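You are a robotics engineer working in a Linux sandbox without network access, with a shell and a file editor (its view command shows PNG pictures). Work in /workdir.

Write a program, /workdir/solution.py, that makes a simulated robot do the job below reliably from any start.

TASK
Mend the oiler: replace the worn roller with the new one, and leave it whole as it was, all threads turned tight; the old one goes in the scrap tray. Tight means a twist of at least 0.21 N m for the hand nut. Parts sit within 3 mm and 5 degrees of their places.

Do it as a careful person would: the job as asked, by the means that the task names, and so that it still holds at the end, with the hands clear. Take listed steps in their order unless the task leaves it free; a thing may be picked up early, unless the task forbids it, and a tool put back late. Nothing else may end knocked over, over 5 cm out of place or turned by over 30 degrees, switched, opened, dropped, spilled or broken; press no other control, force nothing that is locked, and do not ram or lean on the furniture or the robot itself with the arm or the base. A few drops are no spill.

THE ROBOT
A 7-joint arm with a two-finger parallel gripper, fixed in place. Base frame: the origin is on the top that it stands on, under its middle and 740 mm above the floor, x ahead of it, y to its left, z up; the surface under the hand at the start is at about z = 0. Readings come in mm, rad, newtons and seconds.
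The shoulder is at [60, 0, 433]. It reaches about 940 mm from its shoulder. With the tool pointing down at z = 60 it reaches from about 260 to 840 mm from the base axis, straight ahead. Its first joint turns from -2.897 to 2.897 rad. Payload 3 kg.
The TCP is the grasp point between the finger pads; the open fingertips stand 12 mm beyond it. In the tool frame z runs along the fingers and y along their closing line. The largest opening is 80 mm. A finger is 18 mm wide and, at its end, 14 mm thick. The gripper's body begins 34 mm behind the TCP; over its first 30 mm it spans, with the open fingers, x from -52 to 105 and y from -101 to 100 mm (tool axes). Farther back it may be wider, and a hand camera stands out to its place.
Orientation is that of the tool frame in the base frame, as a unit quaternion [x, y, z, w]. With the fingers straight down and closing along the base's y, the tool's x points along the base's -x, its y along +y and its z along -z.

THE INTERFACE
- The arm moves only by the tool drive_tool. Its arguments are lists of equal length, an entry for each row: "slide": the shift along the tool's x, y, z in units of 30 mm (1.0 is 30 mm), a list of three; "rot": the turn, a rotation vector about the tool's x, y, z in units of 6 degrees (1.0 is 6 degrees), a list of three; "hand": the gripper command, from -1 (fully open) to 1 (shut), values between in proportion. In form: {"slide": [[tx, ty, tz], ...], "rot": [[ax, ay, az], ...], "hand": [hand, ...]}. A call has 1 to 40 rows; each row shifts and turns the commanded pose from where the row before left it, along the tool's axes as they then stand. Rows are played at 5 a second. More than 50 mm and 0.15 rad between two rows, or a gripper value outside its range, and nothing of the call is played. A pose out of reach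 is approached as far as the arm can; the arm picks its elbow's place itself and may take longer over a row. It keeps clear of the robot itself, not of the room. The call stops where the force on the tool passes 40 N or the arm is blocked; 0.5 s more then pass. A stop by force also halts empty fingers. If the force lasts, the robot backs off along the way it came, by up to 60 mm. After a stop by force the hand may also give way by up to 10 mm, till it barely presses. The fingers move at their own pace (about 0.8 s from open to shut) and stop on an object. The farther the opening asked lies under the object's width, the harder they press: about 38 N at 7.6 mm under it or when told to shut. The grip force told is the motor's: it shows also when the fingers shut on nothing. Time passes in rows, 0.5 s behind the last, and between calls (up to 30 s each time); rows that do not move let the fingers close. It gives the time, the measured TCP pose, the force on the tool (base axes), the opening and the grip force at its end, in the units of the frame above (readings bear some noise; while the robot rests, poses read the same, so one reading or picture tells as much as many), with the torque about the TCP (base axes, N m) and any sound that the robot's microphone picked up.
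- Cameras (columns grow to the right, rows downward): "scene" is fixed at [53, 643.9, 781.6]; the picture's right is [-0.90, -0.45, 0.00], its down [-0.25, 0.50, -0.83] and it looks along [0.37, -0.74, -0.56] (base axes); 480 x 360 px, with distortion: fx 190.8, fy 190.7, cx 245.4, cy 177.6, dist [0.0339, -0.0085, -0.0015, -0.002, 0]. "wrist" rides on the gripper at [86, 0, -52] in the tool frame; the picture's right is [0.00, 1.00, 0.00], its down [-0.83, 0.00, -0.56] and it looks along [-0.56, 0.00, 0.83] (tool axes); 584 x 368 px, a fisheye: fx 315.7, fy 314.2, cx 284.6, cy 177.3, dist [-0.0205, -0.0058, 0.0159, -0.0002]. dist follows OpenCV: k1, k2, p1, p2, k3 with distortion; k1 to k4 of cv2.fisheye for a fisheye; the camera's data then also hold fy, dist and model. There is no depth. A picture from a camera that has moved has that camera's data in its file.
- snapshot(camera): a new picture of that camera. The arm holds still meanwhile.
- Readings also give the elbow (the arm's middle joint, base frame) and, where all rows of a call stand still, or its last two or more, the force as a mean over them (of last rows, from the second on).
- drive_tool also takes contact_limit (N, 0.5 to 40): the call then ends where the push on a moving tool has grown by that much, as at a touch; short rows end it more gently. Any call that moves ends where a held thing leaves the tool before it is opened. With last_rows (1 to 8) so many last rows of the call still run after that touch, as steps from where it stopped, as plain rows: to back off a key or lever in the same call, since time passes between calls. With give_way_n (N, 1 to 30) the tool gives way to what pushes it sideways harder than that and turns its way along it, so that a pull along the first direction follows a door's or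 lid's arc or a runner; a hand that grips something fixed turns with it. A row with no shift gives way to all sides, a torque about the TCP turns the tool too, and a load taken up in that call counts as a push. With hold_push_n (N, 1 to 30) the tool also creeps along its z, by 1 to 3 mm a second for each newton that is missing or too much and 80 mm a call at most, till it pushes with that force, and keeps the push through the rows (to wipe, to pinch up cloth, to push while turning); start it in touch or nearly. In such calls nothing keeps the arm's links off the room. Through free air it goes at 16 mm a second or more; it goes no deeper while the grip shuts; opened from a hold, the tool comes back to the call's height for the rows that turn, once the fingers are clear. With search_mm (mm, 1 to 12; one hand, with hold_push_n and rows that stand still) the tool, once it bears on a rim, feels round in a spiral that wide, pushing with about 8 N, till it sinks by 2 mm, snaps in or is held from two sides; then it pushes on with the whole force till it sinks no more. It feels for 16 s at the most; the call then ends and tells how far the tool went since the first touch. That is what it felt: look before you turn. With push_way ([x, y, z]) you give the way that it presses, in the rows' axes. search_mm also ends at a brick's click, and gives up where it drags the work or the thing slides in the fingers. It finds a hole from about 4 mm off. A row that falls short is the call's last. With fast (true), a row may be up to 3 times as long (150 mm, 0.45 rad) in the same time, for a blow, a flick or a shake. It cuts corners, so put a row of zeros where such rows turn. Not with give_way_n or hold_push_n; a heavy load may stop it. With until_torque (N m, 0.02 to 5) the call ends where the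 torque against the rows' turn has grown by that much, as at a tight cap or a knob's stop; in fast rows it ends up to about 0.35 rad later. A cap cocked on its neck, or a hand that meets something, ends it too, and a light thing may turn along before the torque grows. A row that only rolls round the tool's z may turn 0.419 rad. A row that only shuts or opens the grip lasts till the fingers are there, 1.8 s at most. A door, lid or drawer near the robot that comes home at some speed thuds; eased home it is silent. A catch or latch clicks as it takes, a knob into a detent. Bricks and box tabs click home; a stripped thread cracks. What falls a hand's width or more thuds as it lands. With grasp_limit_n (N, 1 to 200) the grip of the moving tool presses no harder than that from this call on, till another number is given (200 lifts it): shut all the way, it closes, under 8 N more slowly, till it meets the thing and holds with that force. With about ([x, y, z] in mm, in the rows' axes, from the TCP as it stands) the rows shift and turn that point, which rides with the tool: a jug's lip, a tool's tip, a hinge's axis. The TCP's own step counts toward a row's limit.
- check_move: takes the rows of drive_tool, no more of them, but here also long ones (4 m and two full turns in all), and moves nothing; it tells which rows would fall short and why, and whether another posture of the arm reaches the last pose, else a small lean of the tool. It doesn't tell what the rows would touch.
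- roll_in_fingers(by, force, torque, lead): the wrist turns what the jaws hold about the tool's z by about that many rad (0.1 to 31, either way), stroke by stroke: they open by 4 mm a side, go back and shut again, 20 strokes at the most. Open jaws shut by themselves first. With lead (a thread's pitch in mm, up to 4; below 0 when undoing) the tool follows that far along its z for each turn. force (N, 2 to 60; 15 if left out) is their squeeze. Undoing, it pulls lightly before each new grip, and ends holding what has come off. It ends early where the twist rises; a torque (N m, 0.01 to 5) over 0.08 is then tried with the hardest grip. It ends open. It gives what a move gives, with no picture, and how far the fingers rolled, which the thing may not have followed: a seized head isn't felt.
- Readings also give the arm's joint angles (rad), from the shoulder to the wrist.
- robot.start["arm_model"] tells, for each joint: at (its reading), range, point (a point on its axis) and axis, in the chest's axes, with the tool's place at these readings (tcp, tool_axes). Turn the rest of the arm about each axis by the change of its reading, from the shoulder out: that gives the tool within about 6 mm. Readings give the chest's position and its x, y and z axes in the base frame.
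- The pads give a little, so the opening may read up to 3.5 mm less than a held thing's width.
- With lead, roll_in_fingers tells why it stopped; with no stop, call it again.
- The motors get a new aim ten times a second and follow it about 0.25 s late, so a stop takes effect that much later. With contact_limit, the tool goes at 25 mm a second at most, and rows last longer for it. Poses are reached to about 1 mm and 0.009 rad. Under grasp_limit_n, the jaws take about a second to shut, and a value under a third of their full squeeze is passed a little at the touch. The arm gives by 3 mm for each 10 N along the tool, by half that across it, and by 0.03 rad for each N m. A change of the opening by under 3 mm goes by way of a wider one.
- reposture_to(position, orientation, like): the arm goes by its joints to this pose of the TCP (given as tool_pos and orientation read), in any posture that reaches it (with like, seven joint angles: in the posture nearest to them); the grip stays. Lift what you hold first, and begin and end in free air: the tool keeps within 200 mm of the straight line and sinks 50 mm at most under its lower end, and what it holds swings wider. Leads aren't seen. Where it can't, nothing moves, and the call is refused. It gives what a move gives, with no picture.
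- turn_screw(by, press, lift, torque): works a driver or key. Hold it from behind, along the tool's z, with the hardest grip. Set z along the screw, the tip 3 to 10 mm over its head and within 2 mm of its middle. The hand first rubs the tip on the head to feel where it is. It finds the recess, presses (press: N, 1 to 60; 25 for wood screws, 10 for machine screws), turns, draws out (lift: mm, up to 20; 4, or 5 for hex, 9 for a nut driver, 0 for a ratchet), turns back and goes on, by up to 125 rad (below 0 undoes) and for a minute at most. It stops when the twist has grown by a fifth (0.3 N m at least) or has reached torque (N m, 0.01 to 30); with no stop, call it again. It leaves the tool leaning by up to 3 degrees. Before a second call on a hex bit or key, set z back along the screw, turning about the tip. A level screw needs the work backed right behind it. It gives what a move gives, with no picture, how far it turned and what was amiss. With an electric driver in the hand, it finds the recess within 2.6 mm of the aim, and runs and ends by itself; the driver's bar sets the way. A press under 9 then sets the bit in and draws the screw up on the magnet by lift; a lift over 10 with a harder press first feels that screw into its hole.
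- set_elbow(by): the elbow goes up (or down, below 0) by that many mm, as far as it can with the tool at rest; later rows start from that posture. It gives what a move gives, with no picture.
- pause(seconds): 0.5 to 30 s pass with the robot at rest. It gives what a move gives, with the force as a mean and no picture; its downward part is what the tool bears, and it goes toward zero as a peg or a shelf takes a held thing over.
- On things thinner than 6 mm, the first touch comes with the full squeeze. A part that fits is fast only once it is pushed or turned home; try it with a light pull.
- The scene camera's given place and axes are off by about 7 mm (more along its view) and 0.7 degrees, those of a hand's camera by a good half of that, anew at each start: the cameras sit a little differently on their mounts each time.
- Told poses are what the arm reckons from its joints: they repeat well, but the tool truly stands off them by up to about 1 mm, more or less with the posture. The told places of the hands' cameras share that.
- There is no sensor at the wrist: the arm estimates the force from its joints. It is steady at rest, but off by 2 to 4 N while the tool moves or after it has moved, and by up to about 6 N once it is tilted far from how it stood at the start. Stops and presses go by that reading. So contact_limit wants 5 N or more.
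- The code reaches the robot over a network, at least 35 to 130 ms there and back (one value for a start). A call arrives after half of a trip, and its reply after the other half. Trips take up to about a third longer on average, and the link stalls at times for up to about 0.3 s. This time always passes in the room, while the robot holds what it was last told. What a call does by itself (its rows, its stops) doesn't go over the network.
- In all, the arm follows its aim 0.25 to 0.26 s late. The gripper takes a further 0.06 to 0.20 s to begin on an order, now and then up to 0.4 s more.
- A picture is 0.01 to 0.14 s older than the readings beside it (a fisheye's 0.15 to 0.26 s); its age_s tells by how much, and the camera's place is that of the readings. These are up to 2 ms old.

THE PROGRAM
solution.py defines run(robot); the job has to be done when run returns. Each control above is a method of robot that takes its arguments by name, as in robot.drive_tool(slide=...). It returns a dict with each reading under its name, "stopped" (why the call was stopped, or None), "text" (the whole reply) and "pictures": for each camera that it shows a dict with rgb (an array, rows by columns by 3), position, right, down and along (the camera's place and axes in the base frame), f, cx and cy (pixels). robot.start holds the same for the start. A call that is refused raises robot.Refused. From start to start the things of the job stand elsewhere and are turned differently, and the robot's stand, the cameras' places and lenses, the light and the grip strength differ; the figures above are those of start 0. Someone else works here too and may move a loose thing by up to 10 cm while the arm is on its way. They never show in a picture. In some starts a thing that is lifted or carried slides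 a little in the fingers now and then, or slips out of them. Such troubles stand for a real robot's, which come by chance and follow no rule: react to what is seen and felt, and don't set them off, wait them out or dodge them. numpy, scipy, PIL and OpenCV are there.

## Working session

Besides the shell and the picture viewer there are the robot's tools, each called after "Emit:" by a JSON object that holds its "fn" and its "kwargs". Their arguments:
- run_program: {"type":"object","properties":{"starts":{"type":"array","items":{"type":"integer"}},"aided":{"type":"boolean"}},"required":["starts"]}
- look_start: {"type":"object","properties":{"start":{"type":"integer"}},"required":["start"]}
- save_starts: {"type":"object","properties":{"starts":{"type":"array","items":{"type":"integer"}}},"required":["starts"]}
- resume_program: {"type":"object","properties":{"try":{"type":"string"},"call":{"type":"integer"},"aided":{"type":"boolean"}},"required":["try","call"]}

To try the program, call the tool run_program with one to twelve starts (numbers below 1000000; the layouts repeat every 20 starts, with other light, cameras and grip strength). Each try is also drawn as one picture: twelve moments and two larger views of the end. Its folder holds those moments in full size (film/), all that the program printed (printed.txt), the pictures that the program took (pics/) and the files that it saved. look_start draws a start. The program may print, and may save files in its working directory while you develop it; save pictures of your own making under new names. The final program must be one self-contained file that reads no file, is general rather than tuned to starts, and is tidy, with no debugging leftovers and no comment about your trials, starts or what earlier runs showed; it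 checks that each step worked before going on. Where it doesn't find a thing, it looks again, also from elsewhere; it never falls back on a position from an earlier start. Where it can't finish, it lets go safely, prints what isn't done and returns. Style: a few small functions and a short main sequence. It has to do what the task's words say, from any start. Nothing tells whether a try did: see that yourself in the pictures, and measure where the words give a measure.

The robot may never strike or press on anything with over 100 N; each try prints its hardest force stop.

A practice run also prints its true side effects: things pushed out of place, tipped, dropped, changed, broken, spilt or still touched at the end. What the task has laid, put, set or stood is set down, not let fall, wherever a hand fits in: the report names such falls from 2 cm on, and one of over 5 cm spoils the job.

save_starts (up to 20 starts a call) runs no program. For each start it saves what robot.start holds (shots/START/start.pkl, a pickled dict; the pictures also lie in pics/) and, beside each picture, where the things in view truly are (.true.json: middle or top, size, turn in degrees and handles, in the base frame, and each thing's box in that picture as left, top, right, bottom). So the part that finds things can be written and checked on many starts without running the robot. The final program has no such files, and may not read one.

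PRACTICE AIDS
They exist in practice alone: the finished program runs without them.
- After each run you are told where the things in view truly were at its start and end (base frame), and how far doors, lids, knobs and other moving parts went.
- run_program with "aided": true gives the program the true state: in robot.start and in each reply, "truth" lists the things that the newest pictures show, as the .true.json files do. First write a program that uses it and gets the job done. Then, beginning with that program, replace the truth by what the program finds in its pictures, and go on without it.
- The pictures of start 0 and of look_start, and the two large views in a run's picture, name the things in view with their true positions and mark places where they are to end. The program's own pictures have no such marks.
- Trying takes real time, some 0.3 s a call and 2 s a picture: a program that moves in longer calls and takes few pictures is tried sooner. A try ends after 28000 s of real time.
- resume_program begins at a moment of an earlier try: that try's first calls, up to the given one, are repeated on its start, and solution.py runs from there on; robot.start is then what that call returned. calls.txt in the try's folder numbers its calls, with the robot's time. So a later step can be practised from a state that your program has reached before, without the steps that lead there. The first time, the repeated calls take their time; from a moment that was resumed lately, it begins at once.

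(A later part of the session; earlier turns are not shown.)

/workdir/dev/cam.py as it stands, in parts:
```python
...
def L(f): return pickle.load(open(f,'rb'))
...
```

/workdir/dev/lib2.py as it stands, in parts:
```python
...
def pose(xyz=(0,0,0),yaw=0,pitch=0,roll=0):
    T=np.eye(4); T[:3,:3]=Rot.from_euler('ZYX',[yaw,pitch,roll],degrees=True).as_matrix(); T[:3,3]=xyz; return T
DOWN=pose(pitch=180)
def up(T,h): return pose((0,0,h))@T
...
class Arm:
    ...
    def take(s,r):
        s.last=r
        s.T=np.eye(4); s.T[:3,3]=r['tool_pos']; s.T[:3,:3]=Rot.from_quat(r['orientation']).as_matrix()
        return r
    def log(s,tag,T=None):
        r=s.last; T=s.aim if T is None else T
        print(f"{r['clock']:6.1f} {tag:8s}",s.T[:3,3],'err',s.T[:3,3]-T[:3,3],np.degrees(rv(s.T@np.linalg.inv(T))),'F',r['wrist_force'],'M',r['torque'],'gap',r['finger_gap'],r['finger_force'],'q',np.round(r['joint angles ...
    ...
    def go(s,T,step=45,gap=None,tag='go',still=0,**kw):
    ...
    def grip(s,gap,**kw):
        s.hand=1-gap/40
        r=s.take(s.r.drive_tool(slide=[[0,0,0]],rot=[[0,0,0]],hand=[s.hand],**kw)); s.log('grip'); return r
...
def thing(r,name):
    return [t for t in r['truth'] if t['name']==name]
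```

```bash
cd /workdir && cut -c1-250 runs/009_start7/printed.txt | head -75
```

```text
 230.7 go       [629.6 144.5 185. ] err [ 0.2 -0.3 -0.8] [ 0.05  0.16 -0.  ] F [0.1, 0.0, -0.9] M [0.09, 0.09, -0.16] gap 27.1 38.1 q [-0.62  0.76  0.89  2.02 -0.86  0.79 -3.34]  
   truth [([510.0, -55.0, 8.0], -150.0, 0), ([629.0, 144.0, 179.0], 93.0, 0)]
 232.8 go       [630.3 145.8 155.5] err [ 0.3  0.8 -0.5] [-0.11 -0.    0.2 ] F [-0.6, 0.2, 1.4] M [0.26, -0.29, 0.08] gap 27.1 37.9 q [-0.45  0.73  0.69  2.01 -0.76  0.67 -2.48]  
 233.6 settle   [630.1 144.6 155.6] err [ 0.4  0.4 -0.9] [-0.11 -0.    0.2 ] F [-0.1, 0.3, 1.1] M [0.04, -0.16, 0.1] gap 27.1 38.0 q [-0.45  0.73  0.69  2.01 -0.76  0.67 -2.48]  
    left [-0.1  0.4  0.4]
 234.4 settle   [630.2 144.6 156.5] err [ 0.6  0.  -0.4] [-0.11 -0.    0.31] F [-0.1, 0.5, 1.2] M [-0.02, -0.12, -0.16] gap 27.1 38.3 q [-0.45  0.73  0.7   2.01 -0.76  0.67 -2.48]  
    left [-0.2  0.4 -0.5]
 235.2 settle   [629.7 145.  156.3] err [ 0.3  0.  -0.1] [-0.11 -0.    0.31] F [0.0, -0.1, 1.4] M [0.18, 0.02, -0.21] gap 27.1 37.8 q [-0.45  0.73  0.7   2.01 -0.76  0.67 -2.48]  
    left [ 0.3  0.  -0.3]
   truth [([510.0, -55.0, 8.0], -150.0, 0), ([630.0, 145.0, 150.0], 41.0, 0)]
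 236.1 go       [629.8 145.4 145.1] err [-0.2  0.4 -0.9] [ 0.   -0.    0.31] F [-0.8, 0.1, 1.5] M [0.17, -0.12, -0.01] gap 27.1 38.0 q [-0.44  0.75  0.68  2.   -0.77  0.66 -2.47]  
 238.3 touch    [630.1 144.8 135.6] err [ 0.1 -0.2  4.6] [ 0.   -0.    0.31] F [0.5, 0.1, 0.3] M [0.01, -0.05, -0.04] gap 27.1 37.6 q [-0.42  0.77  0.66  2.   -0.79  0.65 -2.46] stopped in row 8: the force on the tool changed by as much a 
   truth [([510.0, -55.0, 8.0], -150.0, 0), ([630.0, 145.0, 129.0], 41.0, 0)]
 243.3 turn     [630.  144.9 134.8] err [-0.1   0.1   1.58] [ 0.03 -0.16 -0.15] F [-3.3, -1.4, 5.7] M [-0.08, -0.13, 0.01] gap 27.1 37.6 q [ 0.42  0.62 -0.16  2.05  0.2   0.48  1.3 ]  
      mean [-3.51, -1.85, 5.71]
   truth [([510.0, -55.0, 8.0], -150.0, 0), ([630.0, 145.0, 128.0], 149.0, 0)]
 244.6 pull     [630.  144.9 134.8] err [-0.1   0.1  -1.92] [ 0.03 -0.16 -0.15] F [0.6, 0.0, -4.8] M [-0.05, -0.14, 0.02] gap 27.1 37.9 q [ 0.42  0.62 -0.16  2.05  0.2   0.48  1.3 ]  
      mean [0.77, -0.06, -4.07]
 245.3 back     [630.  144.9 134.8] err [-0.1   0.1   1.58] [ 0.03 -0.16 -0.15] F [-4.0, -0.8, 3.9] M [-0.07, -0.13, -0.02] gap 27.1 37.6 q [ 0.42  0.62 -0.16  2.05  0.2   0.48  1.3 ]  
      mean None
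 248.9 reset    [629.9 145.3 133.5] err [-0.2   0.5   0.28] [-0.22 -0.24  0.23] F [-0.8, -0.5, 0.5] M [0.11, -0.22, -0.16] gap 38.0 0.0 q [-0.4   0.77  0.64  2.   -0.78  0.63 -2.47]  
      mean None
 252.9 turn     [630.  144.9 132.6] err [-0.1   0.1   0.26] [ 0.03 -0.16 -0.31] F [-0.6, -0.3, 2.4] M [0.07, -0.03, -0.04] gap 27.1 38.9 q [ 0.44  0.63 -0.17  2.04  0.22  0.48  1.28]  
      mean [-0.67, -0.78, 2.38]
   truth [([510.0, -55.0, 8.0], -150.0, 0), ([630.0, 145.0, 127.0], -103.0, 0)]
 254.2 pull     [630.  144.9 132.6] err [-0.1   0.1  -3.24] [ 0.03 -0.16 -0.31] F [3.5, 1.0, -6.8] M [0.13, -0.07, -0.09] gap 27.1 39.3 q [ 0.44  0.63 -0.17  2.04  0.22  0.48  1.28]  
      mean [3.51, 0.95, -6.9]
 255.0 back     [630.  144.9 132.6] err [-0.1   0.1   0.26] [ 0.03 -0.16 -0.31] F [0.7, 0.0, -0.3] M [0.16, 0.09, -0.15] gap 27.1 38.9 q [ 0.44  0.63 -0.17  2.04  0.22  0.48  1.28]  
      mean None
 258.2 reset    [630.2 145.1 131.6] err [ 0.1   0.3  -0.74] [-0.22 -0.12  0.11] F [0.4, -0.3, 0.1] M [0.28, 0.09, 0.14] gap 38.0 0.1 q [-0.41  0.78  0.64  1.99 -0.79  0.64 -2.46]  
      mean None
 262.0 turn     [629.7 145.1 130.7] err [-0.4   0.3  -0.76] [ 0.29 -0.19 -0.31] F [0.6, 0.1, 0.9] M [0.11, 0.03, -0.01] gap 26.7 39.0 q [ 0.42  0.63 -0.16  2.04  0.22  0.48  1.29]  
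      mean [0.58, -0.27, 1.24]
   truth [([510.0, -55.0, 8.0], -150.0, 0), ([630.0, 145.0, 126.0], 5.0, 0)]
 265.2 reset    [630.5 145.4 130.4] err [ 0.4   0.6  -1.06] [-0.23  0.11 -0.  ] F [0.0, 0.3, -0.1] M [0.07, -0.08, -0.03] gap 37.6 0.1 q [-0.4   0.78  0.63  1.99 -0.78  0.64 -2.47]  
      mean None
 266.8 turn     [630.6 144.9 130.4] err [ 0.5   0.1  -0.18] [  -0.26   -0.15 -108.24] F [0.5, -0.4, -0.2] M [0.13, 0.0, 0.13] gap 27.1 38.9 q [-0.4   0.77  0.63  1.99 -0.78  0.64 -2.46] stopped in row 2: the torque grew by the amount asked; the c 
      mean None
stopped in row 2: the torque grew by the amount asked; the commanded pose is now the measured one
   truth [([510.0, -55.0, 8.0], -150.0, 0), ([630.0, 145.0, 126.0], 5.0, 0)]
 269.9 reset    [630.1 145.3 130.4] err [-0.5  0.4  0. ] [0.02 0.03 0.06] F [-0.6, 2.0, 1.1] M [-0.05, 0.18, -0.21] gap 27.1 39.1 q [-0.53  0.86  0.77  1.97 -0.93  0.72 -3.38]  
      mean [0.03, 1.21, 1.04]
 271.1 step     [630.2 145.3 130.4] err [-0.4  0.4  0. ] [0.12 0.09 0.15] F [-3.8, 1.3, 3.2] M [0.18, -0.13, -0.11] gap 26.9 39.2 q [-0.52  0.85  0.77  1.97 -0.92  0.71 -3.34]  
      mean [-3.64, 1.34, 2.99]
 272.3 step     [630.2 145.3 130.4] err [-0.4  0.4  0. ] [0.13 0.1  0.14] F [-3.9, 0.3, 3.0] M [0.18, -0.08, 0.03] gap 26.9 39.1 q [-0.52  0.85  0.76  1.98 -0.92  0.71 -3.29]  
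      mean [-4.04, 0.37, 3.2]
 273.5 step     [630.2 145.3 130.4] err [-0.4  0.4  0. ] [ 0.08 -0.05 -0.12] F [-0.8, 0.1, 0.4] M [0.0, 0.06, 0.02] gap 26.9 39.6 q [-0.51  0.84  0.75  1.98 -0.91  0.7  -3.24]  
      mean [-0.77, 0.39, 0.53]
 274.7 step     [630.2 145.3 130.4] err [-0.4  0.4  0. ] [0.03 0.05 0.23] F [0.4, -0.5, -0.6] M [0.28, 0.05, -0.14] gap 26.9 39.1 q [-0.5   0.84  0.74  1.98 -0.9   0.7  -3.2 ]  
      mean [0.32, -0.4, -0.53]
 275.8 step     [630.2 145.3 130.4] err [-0.4  0.4  0. ] [ 0.08 -0.05  0.18] F [-0.7, 0.8, 0.0] M [-0.1, -0.18, -0.18] gap 26.9 38.9 q [-0.5   0.83  0.74  1.98 -0.89  0.7  -3.15]  
      mean [-0.81, 0.9, 0.07]
 277.0 step     [630.2 145.2 130.4] err [-0.4  0.3  0. ] [0.04 0.06 0.06] F [-1.1, 2.1, -1.2] M [-0.16, -0.17, -0.01] gap 26.9 38.9 q [-0.49  0.83  0.73  1.98 -0.88  0.69 -3.1 ]  
      mean [-1.31, 1.91, -1.22]
 278.2 step     [630.3 145.2 130.3] err [-0.3  0.3 -0.1] [0.05 0.07 0.2 ] F [-1.1, 0.0, 0.0] M [0.2, -0.18, -0.12] gap 26.9 39.4 q [-0.48  0.83  0.72  1.98 -0.88  0.69 -3.06]  
      mean [-1.21, 0.14, -0.14]
 279.4 step     [630.3 145.2 130.3] err [-0.3  0.3 -0.1] [ 0.05  0.07 -0.19] F [0.3, -1.3, -0.6] M [0.32, 0.03, -0.03] gap 26.9 38.9 q [-0.48  0.82  0.72  1.98 -0.87  0.68 -3.01]  
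      mean [0.26, -1.16, -0.34]
 280.6 step     [630.3 145.2 130.3] err [-0.3  0.3 -0.1] [0.05 0.08 0.25] F [0.1, -0.2, 0.7] M [0.13, -0.14, -0.03] gap 26.9 39.7 q [-0.47  0.82  0.71  1.98 -0.86  0.68 -2.97]  
      mean [0.37, -0.32, 0.58]
 281.7 step     [630.3 145.2 130.3] err [-0.3  0.3 -0.1] [0.17 0.11 0.35] F [-0.1, 1.8, 0.1] M [-0.06, -0.05, 0.02] gap 26.9 39.3 q [-0.46  0.81  0.7   1.98 -0.85  0.67 -2.93]  
      mean [-0.04, 1.95, 0.03]
 282.9 step     [630.3 145.1 130.3] err [-0.3  0.2 -0.1] [ 0.17  0.12 -0.12] F [0.1, -0.1, 0.8] M [-0.06, -0.03, 0.15] gap 26.9 39.0 q [-0.46  0.81  0.69  1.98 -0.84  0.67 -2.88]  
      mean [0.13, 0.08, 0.92]
 284.1 step     [630.3 145.1 130.3] err [-0.3  0.2 -0.1] [ 0.18  0.12 -0.09] F [0.3, 0.2, -0.1] M [0.0, 0.05, -0.04] gap 26.9 38.8 q [-0.45  0.8   0.69  1.98 -0.83  0.66 -2.83]  
      mean [0.21, 0.18, -0.17]
 285.3 step     [630.3 145.1 130.3] err [-0.3  0.2 -0.1] [0.19 0.12 0.05] F [0.0, 1.3, 0.6] M [0.04, 0.01, -0.01] gap 26.9 38.9 q [-0.44  0.8   0.68  1.98 -0.83  0.66 -2.79]  
      mean [0.01, 1.29, 0.86]
 286.5 step     [630.3 145.1 130.2] err [-0.3  0.2 -0.2] [0.19 0.12 0.24] F [0.3, 2.0, 1.1] M [-0.12, -0.06, 0.14] gap 26.9 38.9 q [-0.44  0.8   0.67  1.99 -0.82  0.66 -2.75]  
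      mean [0.16, 1.86, 1.2]
   truth [([510.0, -55.0, 8.0], -150.0, 0), ([630.0, 145.0, 126.0], -35.0, 0)]
 288.5 reset    [630.  145.6 130.5] err [-0.6  0.7  0.1] [ 0.15 -0.18  0.4 ] F [-0.1, 0.6, 0.5] M [0.06, 0.07, -0.04] gap 37.8 0.1 q [-0.58  0.9   0.84  1.97 -1.01  0.76 -3.65]  
      mean None
clock: 296.9
tool_pos: [629.8, 144.4, 130.4]
```

```bash
cd /workdir && tail -3 runs/009_start7/calls.txt; cat > dev/e8.py <<'EOF'
def tr(r,name): print('   truth',[(t['centre'],t['yaw'],t['tilt']) for t in thing(r,name)][1:])
def run(robot):
    a=Arm(robot); a.hand=-1
    def rows(tag,R,**kw):
        r=a.take(robot.drive_tool(slide=[[0,0,x[0]/30] for x in R],rot=[[0,0,x[1]/np.radians(6)] for x in R],hand=[1-x[2]/40 for x in R],**kw))
        for x in R: a.aim=a.aim@pose((0,0,x[0]),yaw=np.degrees(x[1]))
        a.hand=1-R[-1][2]/40
        a.log(tag)
        if r['stopped']: a.aim=a.T.copy(); print(r['stopped'])
        return r
    def mz(n=10): 
        m=[robot.pause(seconds=.5)['torque'][2] for i in range(n)]; return round(np.mean(m),3),round(np.std(m),3)
    az=np.degrees(np.arctan2(145,570))
    Q=pose((630,145,132),yaw=az+170)@DOWN
    a.go(up(Q,60),gap=38); a.go(Q)
    print('free',mz())
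    for k in range(3):
        rows('turn',[(0,0,0)]+[(.08,.4,0)]*11+[(0,0,38)]+[(0,-.4,38)]*11)
        tr(robot.snapshot(camera='wrist'),'hand nut')
    r=a.take(robot.roll_in_fingers(by=15,force=25,lead=1.25,torque=.3)); print(r['text']); a.aim=a.T.copy(); a.hand=1-42/40
    tr(robot.snapshot(camera='wrist'),'hand nut')
    rows('reset',[(0,0,38)]+[(0,(-1-a.last['joint angles'][6])/8,38)]*8)
    print('free',mz())
    rows('grip',[(0,0,0)]); print('grip',mz())
    for i in range(24):
        rows('step',[(0,.015 if i<10 else .05,0)]); print('   M',mz(8)); tr(robot.snapshot(camera='wrist'),'hand nut')
    a.grip(40); print('free',mz())
    a.go(up(a.T,60)); tr(robot.snapshot(camera='wrist'),'hand nut')
EOF
cat dev/lib2.py dev/e8.py > solution.py
```

```text
147 296.9 s roll_in_fingers
148 297.9 s drive_tool
149 297.9 s snapshot
```

Emit:
{"fn": "resume_program", "kwargs": {"try": "runs/009_start7", "call": 149, "aided": true}}

```text
start 7: the program ran to its end; ended at 629 s after 295 calls; force stops 0; side effects: none; picture: runs/010_start7/film.png
truly, at the start (base frame, mm): new roller middle [378.0, 247.0, 21.0], turned 102.0 degrees; pressure roller middle [550.0, 145.0, 79.0], turned 0.0 degrees; oil bar middle [550.0, 145.0, 126.0], turned 0.0 degrees; hand nut middle [470.0, 145.0, 122.0], turned 0.0 degrees; hand nut middle [630.0, 145.0, 122.0], turned 0.0 degrees; worn roller middle [550.0, 145.0, 37.0], turned 0.0 degrees; scrap tray top [825.0, 235.0, 4.0], turned -3.0 degrees; leaflet middle [489.0, 454.0, 133.0], turned 0.0 degrees
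truly, at the end (base frame, mm): new roller middle [378.0, 247.0, 21.0], turned 102.0 degrees; pressure roller middle [550.0, 145.0, 79.0], turned 0.0 degrees; oil bar middle [551.0, 145.0, 126.0], turned 0.0 degrees; hand nut middle [510.0, -55.0, 8.0], turned -150.0 degrees; hand nut middle [630.0, 145.0, 121.0], turned 2.0 degrees; worn roller middle [550.0, 145.0, 37.0], turned 0.0 degrees; scrap tray top [825.0, 235.0, 4.0], turned -3.0 degrees; scrap tray middle [825.0, 235.0, 18.0], turned -3.0 degrees; pawl middle [569.0, -130.0, 14.0], turned 1.0 degrees; leaflet middle [489.0, 454.0, 133.0], turned 0.0 degrees
.1] [0.14 0.36 0.46] F [3.5, 0.2, -1.4] M [-0.02, -0.35, 0.25] gap 27.3 38.8 q [ 0.12  0.64  0.12  2.04 -0.16  0.48 -0.24]  
   M (np.float64(-0.032), np.float64(0.134))
   truth [([630.0, 145.0, 121.0], 2.0, 0)]
 548.9 step     [630.  145.1 126.3] err [ 0.2  0.3 -0.1] [0.18 0.26 0.57] F [0.3, -1.0, 1.4] M [0.39, 0.04, 0.02] gap 27.3 39.3 q [ 0.13  0.64  0.12  2.04 -0.15  0.48 -0.2 ]  
   M (np.float64(-0.096), np.float64(0.162))
   truth [([630.0, 145.0, 121.0], 2.0, 0)]
 558.4 step     [630.1 145.1 126.3] err [ 0.3  0.3 -0.1] [0.18 0.26 0.24] F [0.0, 1.1, 0.2] M [-0.02, 0.09, 0.19] gap 27.1 38.8 q [ 0.14  0.64  0.1   2.04 -0.14  0.48 -0.15]  
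   M (np.float64(-0.089), np.float64(0.128))
   truth [([630.0, 145.0, 121.0], 2.0, 0)]
 568.0 step     [630.  145.1 126.3] err [ 0.2  0.3 -0.1] [0.16 0.37 0.04] F [3.9, 1.0, 0.2] M [-0.13, -0.25, 0.05] gap 27.1 39.1 q [ 0.15  0.64  0.09  2.04 -0.12  0.48 -0.11]  
   M (np.float64(-0.189), np.float64(0.155))
   truth [([630.0, 145.0, 121.0], 3.0, 0)]
 577.5 step     [630.1 145.1 126.3] err [ 0.3  0.3 -0.1] [ 0.19  0.26 -0.13] F [5.1, 0.7, -3.2] M [0.08, 0.01, -0.04] gap 26.9 38.8 q [ 0.16  0.64  0.08  2.04 -0.11  0.47 -0.06]  
   M (np.float64(-0.262), np.float64(0.131))
   truth [([630.0, 145.0, 121.0], 3.0, 0)]
 587.1 step     [630.  145.1 126.2] err [ 0.2  0.3 -0.2] [0.19 0.26 0.18] F [0.4, 0.8, 4.1] M [0.13, 0.14, 0.1] gap 26.7 38.8 q [ 0.17  0.64  0.08  2.04 -0.1   0.47 -0.03]  
   M (np.float64(-0.158), np.float64(0.097))
   truth [([630.0, 145.0, 121.0], 4.0, 0)]
 596.6 step     [630.  145.1 126.3] err [ 0.2  0.3 -0.1] [0.18 0.37 0.7 ] F [0.9, 0.1, 0.0] M [0.23, 0.1, 0.42] gap 26.7 39.0 q [ 0.18  0.64  0.07  2.04 -0.09  0.47  0.01]  
   M (np.float64(0.105), np.float64(0.138))
   truth [([630.0, 145.0, 121.0], 3.0, 0)]
 606.2 step     [630.2 145.1 126.3] err [ 0.4  0.3 -0.1] [0.2  0.26 1.14] F [1.9, -0.2, -0.3] M [0.22, 0.11, 0.63] gap 26.7 38.7 q [ 0.18  0.64  0.06  2.04 -0.08  0.47  0.04]  
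   M (np.float64(0.206), np.float64(0.153))
   truth [([630.0, 145.0, 121.0], 2.0, 0)]
 616.6 grip     [630.1 145.1 126.3] err [ 0.3  0.3 -0.1] [ 0.18  0.37 -0.24] F [1.3, -0.8, -0.2] M [0.36, 0.18, -0.07] gap 39.7 0.0 q [ 0.19  0.64  0.06  2.04 -0.07  0.47  0.06]  
free (np.float64(-0.155), np.float64(0.022))
 628.4 go       [629.4 145.3 186. ] err [-0.7  0.2 -0.3] [ 0. -0.  0.] F [1.0, -0.4, 1.0] M [0.1, 0.08, -0.1] gap 39.7 0.0 q [ 0.18  0.5   0.07  2.07 -0.06  0.58  0.06]  
   truth [([630.0, 145.0, 121.0], 2.0, 0)]
```

```bash
cd /workdir; cut -c1-250 runs/010_start7/printed.txt | sed 's/ q \[[^]]*\]//'
```

```text
 301.2 go       [630.4 145.7 191.5] err [ 0.4  0.7 -0.5] [-0.11 -0.23 -0.03] F [-0.9, 0.8, 0.9] M [0.14, -0.05, 0.0] gap 37.8 0.0  
 302.1 go       [629.8 146.3 131.2] err [-0.2  1.3 -0.8] [-0.11 -0.12 -0.03] F [0.3, 0.4, -0.4] M [0.02, 0.1, 0.02] gap 37.8 0.0  
free (np.float64(-0.066), np.float64(0.038))
 318.8 turn     [630.3 144.5 130. ] err [ 0.3  -0.5  -1.12] [ 0.   -0.    0.54] F [-0.3, -1.3, -0.5] M [0.26, -0.05, 0.01] gap 38.2 0.1  
   truth [([630.0, 145.0, 125.0], -98.0, 0)]
 325.0 turn     [630.1 145.3 129. ] err [ 0.1   0.3  -1.24] [-0.11 -0.12  0.66] F [-1.2, -0.5, -0.4] M [0.1, -0.21, 0.02] gap 37.6 0.1  
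   truth [([630.0, 145.0, 124.0], 10.0, 0)]
 330.9 turn     [630.6 145.9 127.9] err [ 0.6   0.9  -1.46] [-0.35  0.22  0.54] F [-0.2, 0.1, 0.3] M [0.15, -0.05, -0.07] gap 38.0 0.2  
   truth [([630.0, 145.0, 123.0], 122.0, 0)]
clock: 360.6
tool_pos: [629.8, 144.8, 126.4]
orientation: [0.485, 0.875, -0.001, 0.002]
wrist_force: [-0.3, 0.5, -1.5]
mean force: [-0.18, 0.56, -1.32]
torque: [0.01, -0.04, -0.11]
finger_gap: 42.8
finger_force: 0.0
joint angles: [0.449, 0.644, -0.185, 2.037, 0.236, 0.48, 1.101]
elbow: [296.0, 97.0, 637.0]
chest position: [-0.0, 0.2, 432.9]
chest axes: [[1.0, 0.0, 0.0], [0.0, 1.0, 0.0], [0.0, 0.0, 1.0]]
fingers rolled: 7.54
strokes: 4
stopped: the twist at the wrist rose to the torque asked for
   truth [([630.0, 145.0, 121.0], 16.0, 0)]
 363.3 reset    [629.6 145.3 126.4] err [-0.2  0.5  0. ] [-0.14  0.07  0.39] F [1.1, 0.2, 0.8] M [0.13, -0.14, 0.02] gap 37.8 0.1  
free (np.float64(0.03), np.float64(0.041))
 375.1 grip     [629.9 145.  126.4] err [0.1 0.2 0. ] [-0.14  0.06  0.04] F [0.4, 0.9, 0.8] M [-0.2, -0.27, 0.09] gap 26.7 38.6  
grip (np.float64(-0.073), np.float64(0.15))
 386.7 step     [630.  145.1 126.3] err [ 0.2  0.3 -0.1] [-0.    0.28  0.23] F [1.3, -0.9, 0.0] M [0.33, -0.02, 0.16] gap 26.7 39.2  
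   M (np.float64(-0.046), np.float64(0.155))
   truth [([630.0, 145.0, 121.0], 16.0, 0)]
 396.2 step     [630.  145.1 126.3] err [ 0.2  0.3 -0.1] [0.05 0.19 0.42] F [1.8, 0.8, 1.1] M [0.04, -0.11, 0.14] gap 26.7 38.9  
   M (np.float64(-0.098), np.float64(0.128))
   truth [([630.0, 145.0, 121.0], 16.0, 0)]
 405.7 step     [630.  145.1 126.2] err [ 0.2  0.3 -0.2] [0.15 0.24 0.45] F [-2.5, 0.2, 0.7] M [0.18, -0.37, 0.31] gap 26.7 39.3  
   M (np.float64(0.129), np.float64(0.155))
   truth [([630.0, 145.0, 121.0], 16.0, 0)]
 415.2 step     [630.1 145.2 126.2] err [ 0.3  0.4 -0.2] [0.21 0.15 0.39] F [4.8, 0.3, -0.8] M [0.38, 0.01, 0.11] gap 26.7 39.0  
   M (np.float64(0.003), np.float64(0.156))
   truth [([630.0, 145.0, 121.0], 15.0, 0)]
 424.7 step     [630.1 145.2 126.2] err [ 0.3  0.4 -0.2] [0.21 0.15 0.48] F [4.5, 3.6, 0.0] M [-0.2, -0.39, 0.18] gap 26.7 39.1  
   M (np.float64(-0.0), np.float64(0.11))
   truth [([630.0, 145.0, 121.0], 15.0, 0)]
 434.2 step     [630.2 145.3 126.2] err [ 0.4  0.5 -0.2] [0.21 0.15 0.57] F [0.2, 0.0, -0.2] M [-0.21, -0.3, 0.2] gap 26.7 39.2  
   M (np.float64(0.108), np.float64(0.115))
   truth [([630.0, 145.0, 121.0], 14.0, 0)]
 443.8 step     [630.4 145.5 126.2] err [ 0.6  0.7 -0.2] [0.21 0.15 0.77] F [1.6, 0.9, 0.3] M [-0.21, -0.29, 0.04] gap 26.7 39.4  
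   M (np.float64(0.236), np.float64(0.114))
   truth [([630.0, 145.0, 121.0], 13.0, 0)]
 453.3 step     [630.5 145.5 126.3] err [ 0.7  0.7 -0.1] [0.21 0.15 0.7 ] F [4.3, 2.9, 1.9] M [0.02, -0.17, 0.41] gap 26.7 38.5  
   M (np.float64(0.236), np.float64(0.098))
   truth [([630.0, 145.0, 121.0], 13.0, 0)]
 462.8 step     [630.4 145.5 126.3] err [ 0.6  0.7 -0.1] [0.31 0.2  0.89] F [-4.5, 2.0, 12.4] M [-0.11, 0.13, 0.51] gap 26.7 39.0  
   M (np.float64(0.231), np.float64(0.163))
   truth [([630.0, 145.0, 121.0], 12.0, 0)]
 472.4 step     [630.4 145.4 126.2] err [ 0.6  0.6 -0.2] [0.21 0.15 0.63] F [0.8, 0.9, 0.7] M [-0.22, -0.37, 0.35] gap 26.7 38.8  
   M (np.float64(0.254), np.float64(0.161))
   truth [([630.0, 145.0, 121.0], 11.0, 0)]
 482.0 step     [630.5 145.5 126.2] err [ 0.7  0.7 -0.2] [0.21 0.15 0.77] F [-0.1, 1.0, 2.8] M [0.13, 0.05, 0.58] gap 26.7 39.2  
   M (np.float64(0.091), np.float64(0.166))
   truth [([630.0, 145.0, 121.0], 9.0, 0)]
 491.5 step     [630.4 145.3 126.3] err [ 0.6  0.5 -0.1] [0.26 0.04 0.87] F [3.6, 1.9, 0.6] M [0.4, 0.0, 0.48] gap 26.7 39.0  
   M (np.float64(0.151), np.float64(0.146))
   truth [([630.0, 145.0, 121.0], 7.0, 0)]
 501.1 step     [630.3 145.2 126.3] err [ 0.5  0.4 -0.1] [0.17 0.25 0.96] F [1.4, 0.7, 1.0] M [0.23, 0.09, 0.54] gap 26.7 38.6  
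   M (np.float64(0.128), np.float64(0.114))
   truth [([630.0, 145.0, 121.0], 4.0, 0)]
 510.7 step     [630.4 145.2 126.3] err [ 0.6  0.4 -0.1] [0.17 0.25 1.11] F [1.6, 2.1, -1.4] M [0.01, 0.22, 0.54] gap 26.9 38.6  
   M (np.float64(0.05), np.float64(0.169))
   truth [([630.0, 145.0, 121.0], 3.0, 0)]
 520.2 step     [630.4 145.2 126.3] err [ 0.6  0.4 -0.1] [0.02 0.32 0.92] F [-2.5, -0.3, 9.2] M [0.01, 0.0, 0.31] gap 26.9 39.6  
   M (np.float64(0.124), np.float64(0.078))
   truth [([630.0, 145.0, 121.0], 3.0, 0)]
 529.7 step     [630.4 145.2 126.3] err [ 0.6  0.4 -0.1] [0.17 0.25 0.49] F [0.0, 0.7, 0.7] M [-0.14, -0.25, 0.53] gap 27.1 39.0  
   M (np.float64(0.092), np.float64(0.116))
   truth [([630.0, 145.0, 121.0], 2.0, 0)]
 539.4 step     [630.5 145.2 126.3] err [ 0.7  0.4 -0.1] [0.14 0.36 0.46] F [3.5, 0.2, -1.4] M [-0.02, -0.35, 0.25] gap 27.3 38.8  
   M (np.float64(-0.032), np.float64(0.134))
   truth [([630.0, 145.0, 121.0], 2.0, 0)]
 548.9 step     [630.  145.1 126.3] err [ 0.2  0.3 -0.1] [0.18 0.26 0.57] F [0.3, -1.0, 1.4] M [0.39, 0.04, 0.02] gap 27.3 39.3  
   M (np.float64(-0.096), np.float64(0.162))
   truth [([630.0, 145.0, 121.0], 2.0, 0)]
 558.4 step     [630.1 145.1 126.3] err [ 0.3  0.3 -0.1] [0.18 0.26 0.24] F [0.0, 1.1, 0.2] M [-0.02, 0.09, 0.19] gap 27.1 38.8  
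   M (np.float64(-0.089), np.float64(0.128))
   truth [([630.0, 145.0, 121.0], 2.0, 0)]
 568.0 step     [630.  145.1 126.3] err [ 0.2  0.3 -0.1] [0.16 0.37 0.04] F [3.9, 1.0, 0.2] M [-0.13, -0.25, 0.05] gap 27.1 39.1  
   M (np.float64(-0.189), np.float64(0.155))
   truth [([630.0, 145.0, 121.0], 3.0, 0)]
 577.5 step     [630.1 145.1 126.3] err [ 0.3  0.3 -0.1] [ 0.19  0.26 -0.13] F [5.1, 0.7, -3.2] M [0.08, 0.01, -0.04] gap 26.9 38.8  
   M (np.float64(-0.262), np.float64(0.131))
   truth [([630.0, 145.0, 121.0], 3.0, 0)]
 587.1 step     [630.  145.1 126.2] err [ 0.2  0.3 -0.2] [0.19 0.26 0.18] F [0.4, 0.8, 4.1] M [0.13, 0.14, 0.1] gap 26.7 38.8  
   M (np.float64(-0.158), np.float64(0.097))
   truth [([630.0, 145.0, 121.0], 4.0, 0)]
 596.6 step     [630.  145.1 126.3] err [ 0.2  0.3 -0.1] [0.18 0.37 0.7 ] F [0.9, 0.1, 0.0] M [0.23, 0.1, 0.42] gap 26.7 39.0  
   M (np.float64(0.105), np.float64(0.138))
   truth [([630.0, 145.0, 121.0], 3.0, 0)]
 606.2 step     [630.2 145.1 126.3] err [ 0.4  0.3 -0.1] [0.2  0.26 1.14] F [1.9, -0.2, -0.3] M [0.22, 0.11, 0.63] gap 26.7 38.7  
   M (np.float64(0.206), np.float64(0.153))
   truth [([630.0, 145.0, 121.0], 2.0, 0)]
 616.6 grip     [630.1 145.1 126.3] err [ 0.3  0.3 -0.1] [ 0.18  0.37 -0.24] F [1.3, -0.8, -0.2] M [0.36, 0.18, -0.07] gap 39.7 0.0  
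free (np.float64(-0.155), np.float64(0.022))
 628.4 go       [629.4 145.3 186. ] err [-0.7  0.2 -0.3] [ 0. -0.  0.] F [1.0, -0.4, 1.0] M [0.1, 0.08, -0.1] gap 39.7 0.0  
   truth [([630.0, 145.0, 121.0], 2.0, 0)]
```

```bash
cd /workdir/dev && cat > t4.py <<'EOF'
from cam import *
import json
ims=[]
for s in (0,2,3,5,7,9,11,12,16,17,14,10):
    pic=L(f'../shots/{s}/start.pkl')['pictures']['wrist']; rgb=pic['rgb']
    l=np.log(cv2.GaussianBlur(rgb.astype(np.float32),(0,0),1.0)+4)
    a=l[...,0]-l[...,1]; b=l[...,1]-l[...,2]
    m=(a>.12)&(a<.5)&(b>.2)&(b<.7)
    a0,b0,l0=np.median(a[m]),np.median(b[m]),np.median(l[...,1][m])
    print(s,round(a0,3),round(b0,3),np.exp(l0).round(),a[m].std().round(3),b[m].std().round(3))
    A=np.clip(128+(a-a0)*400,0,255).astype(np.uint8); B=np.clip(128+(b-b0)*400,0,255).astype(np.uint8)
    ims.append(np.hstack([rgb[...,::-1],cv2.applyColorMap(A,cv2.COLORMAP_JET),cv2.applyColorMap(B,cv2.COLORMAP_JET)]))
im=np.hstack([np.vstack(ims[:6]),np.vstack(ims[6:])]); cv2.imwrite('../pics/a.png',cv2.resize(im,None,fx=.57,fy=.57,interpolation=cv2.INTER_AREA))
print({k:v for k,v in pic.items() if k!='rgb'}); print(L('../shots/0/start.pkl').keys())
EOF
python3 t4.py
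```

```text
0 0.212 0.33 129.0 0.018 0.027
2 0.244 0.391 94.0 0.033 0.033
3 0.171 0.323 128.0 0.019 0.029
5 0.165 0.344 125.0 0.021 0.03
7 0.146 0.319 152.0 0.019 0.03
9 0.178 0.326 109.0 0.019 0.028
11 0.245 0.409 112.0 0.042 0.035
12 0.23 0.353 111.0 0.02 0.034
16 0.239 0.37 132.0 0.023 0.039
17 0.255 0.372 108.0 0.03 0.042
14 0.194 0.344 115.0 0.02 0.033
10 0.192 0.306 108.0 0.018 0.025
{'position': array([-108.2,  400.3,  465.8]), 'right': array([ 3.0e-04,  1.0e+00, -1.7e-03]), 'down': array([8.274e-01, 7.000e-04, 5.616e-01]), 'along': array([ 0.5616, -0.0015, -0.8274]), 'f': 315.7, 'cx': 284.6, 'cy': 177.3, 'fy': 314.2, 'dist': array([-0.0205, -0.0058,  0.0159, -0.0002]), 'model': 'fisheye', 'age_s': 0.221}
dict_keys(['stopped', 'text', 'clock', 'tool_pos', 'orientation', 'wrist_force', 'torque', 'finger_gap', 'finger_force', 'joint angles', 'elbow', 'chest position', 'chest axes', 'pictures', 'arm_model'])
```

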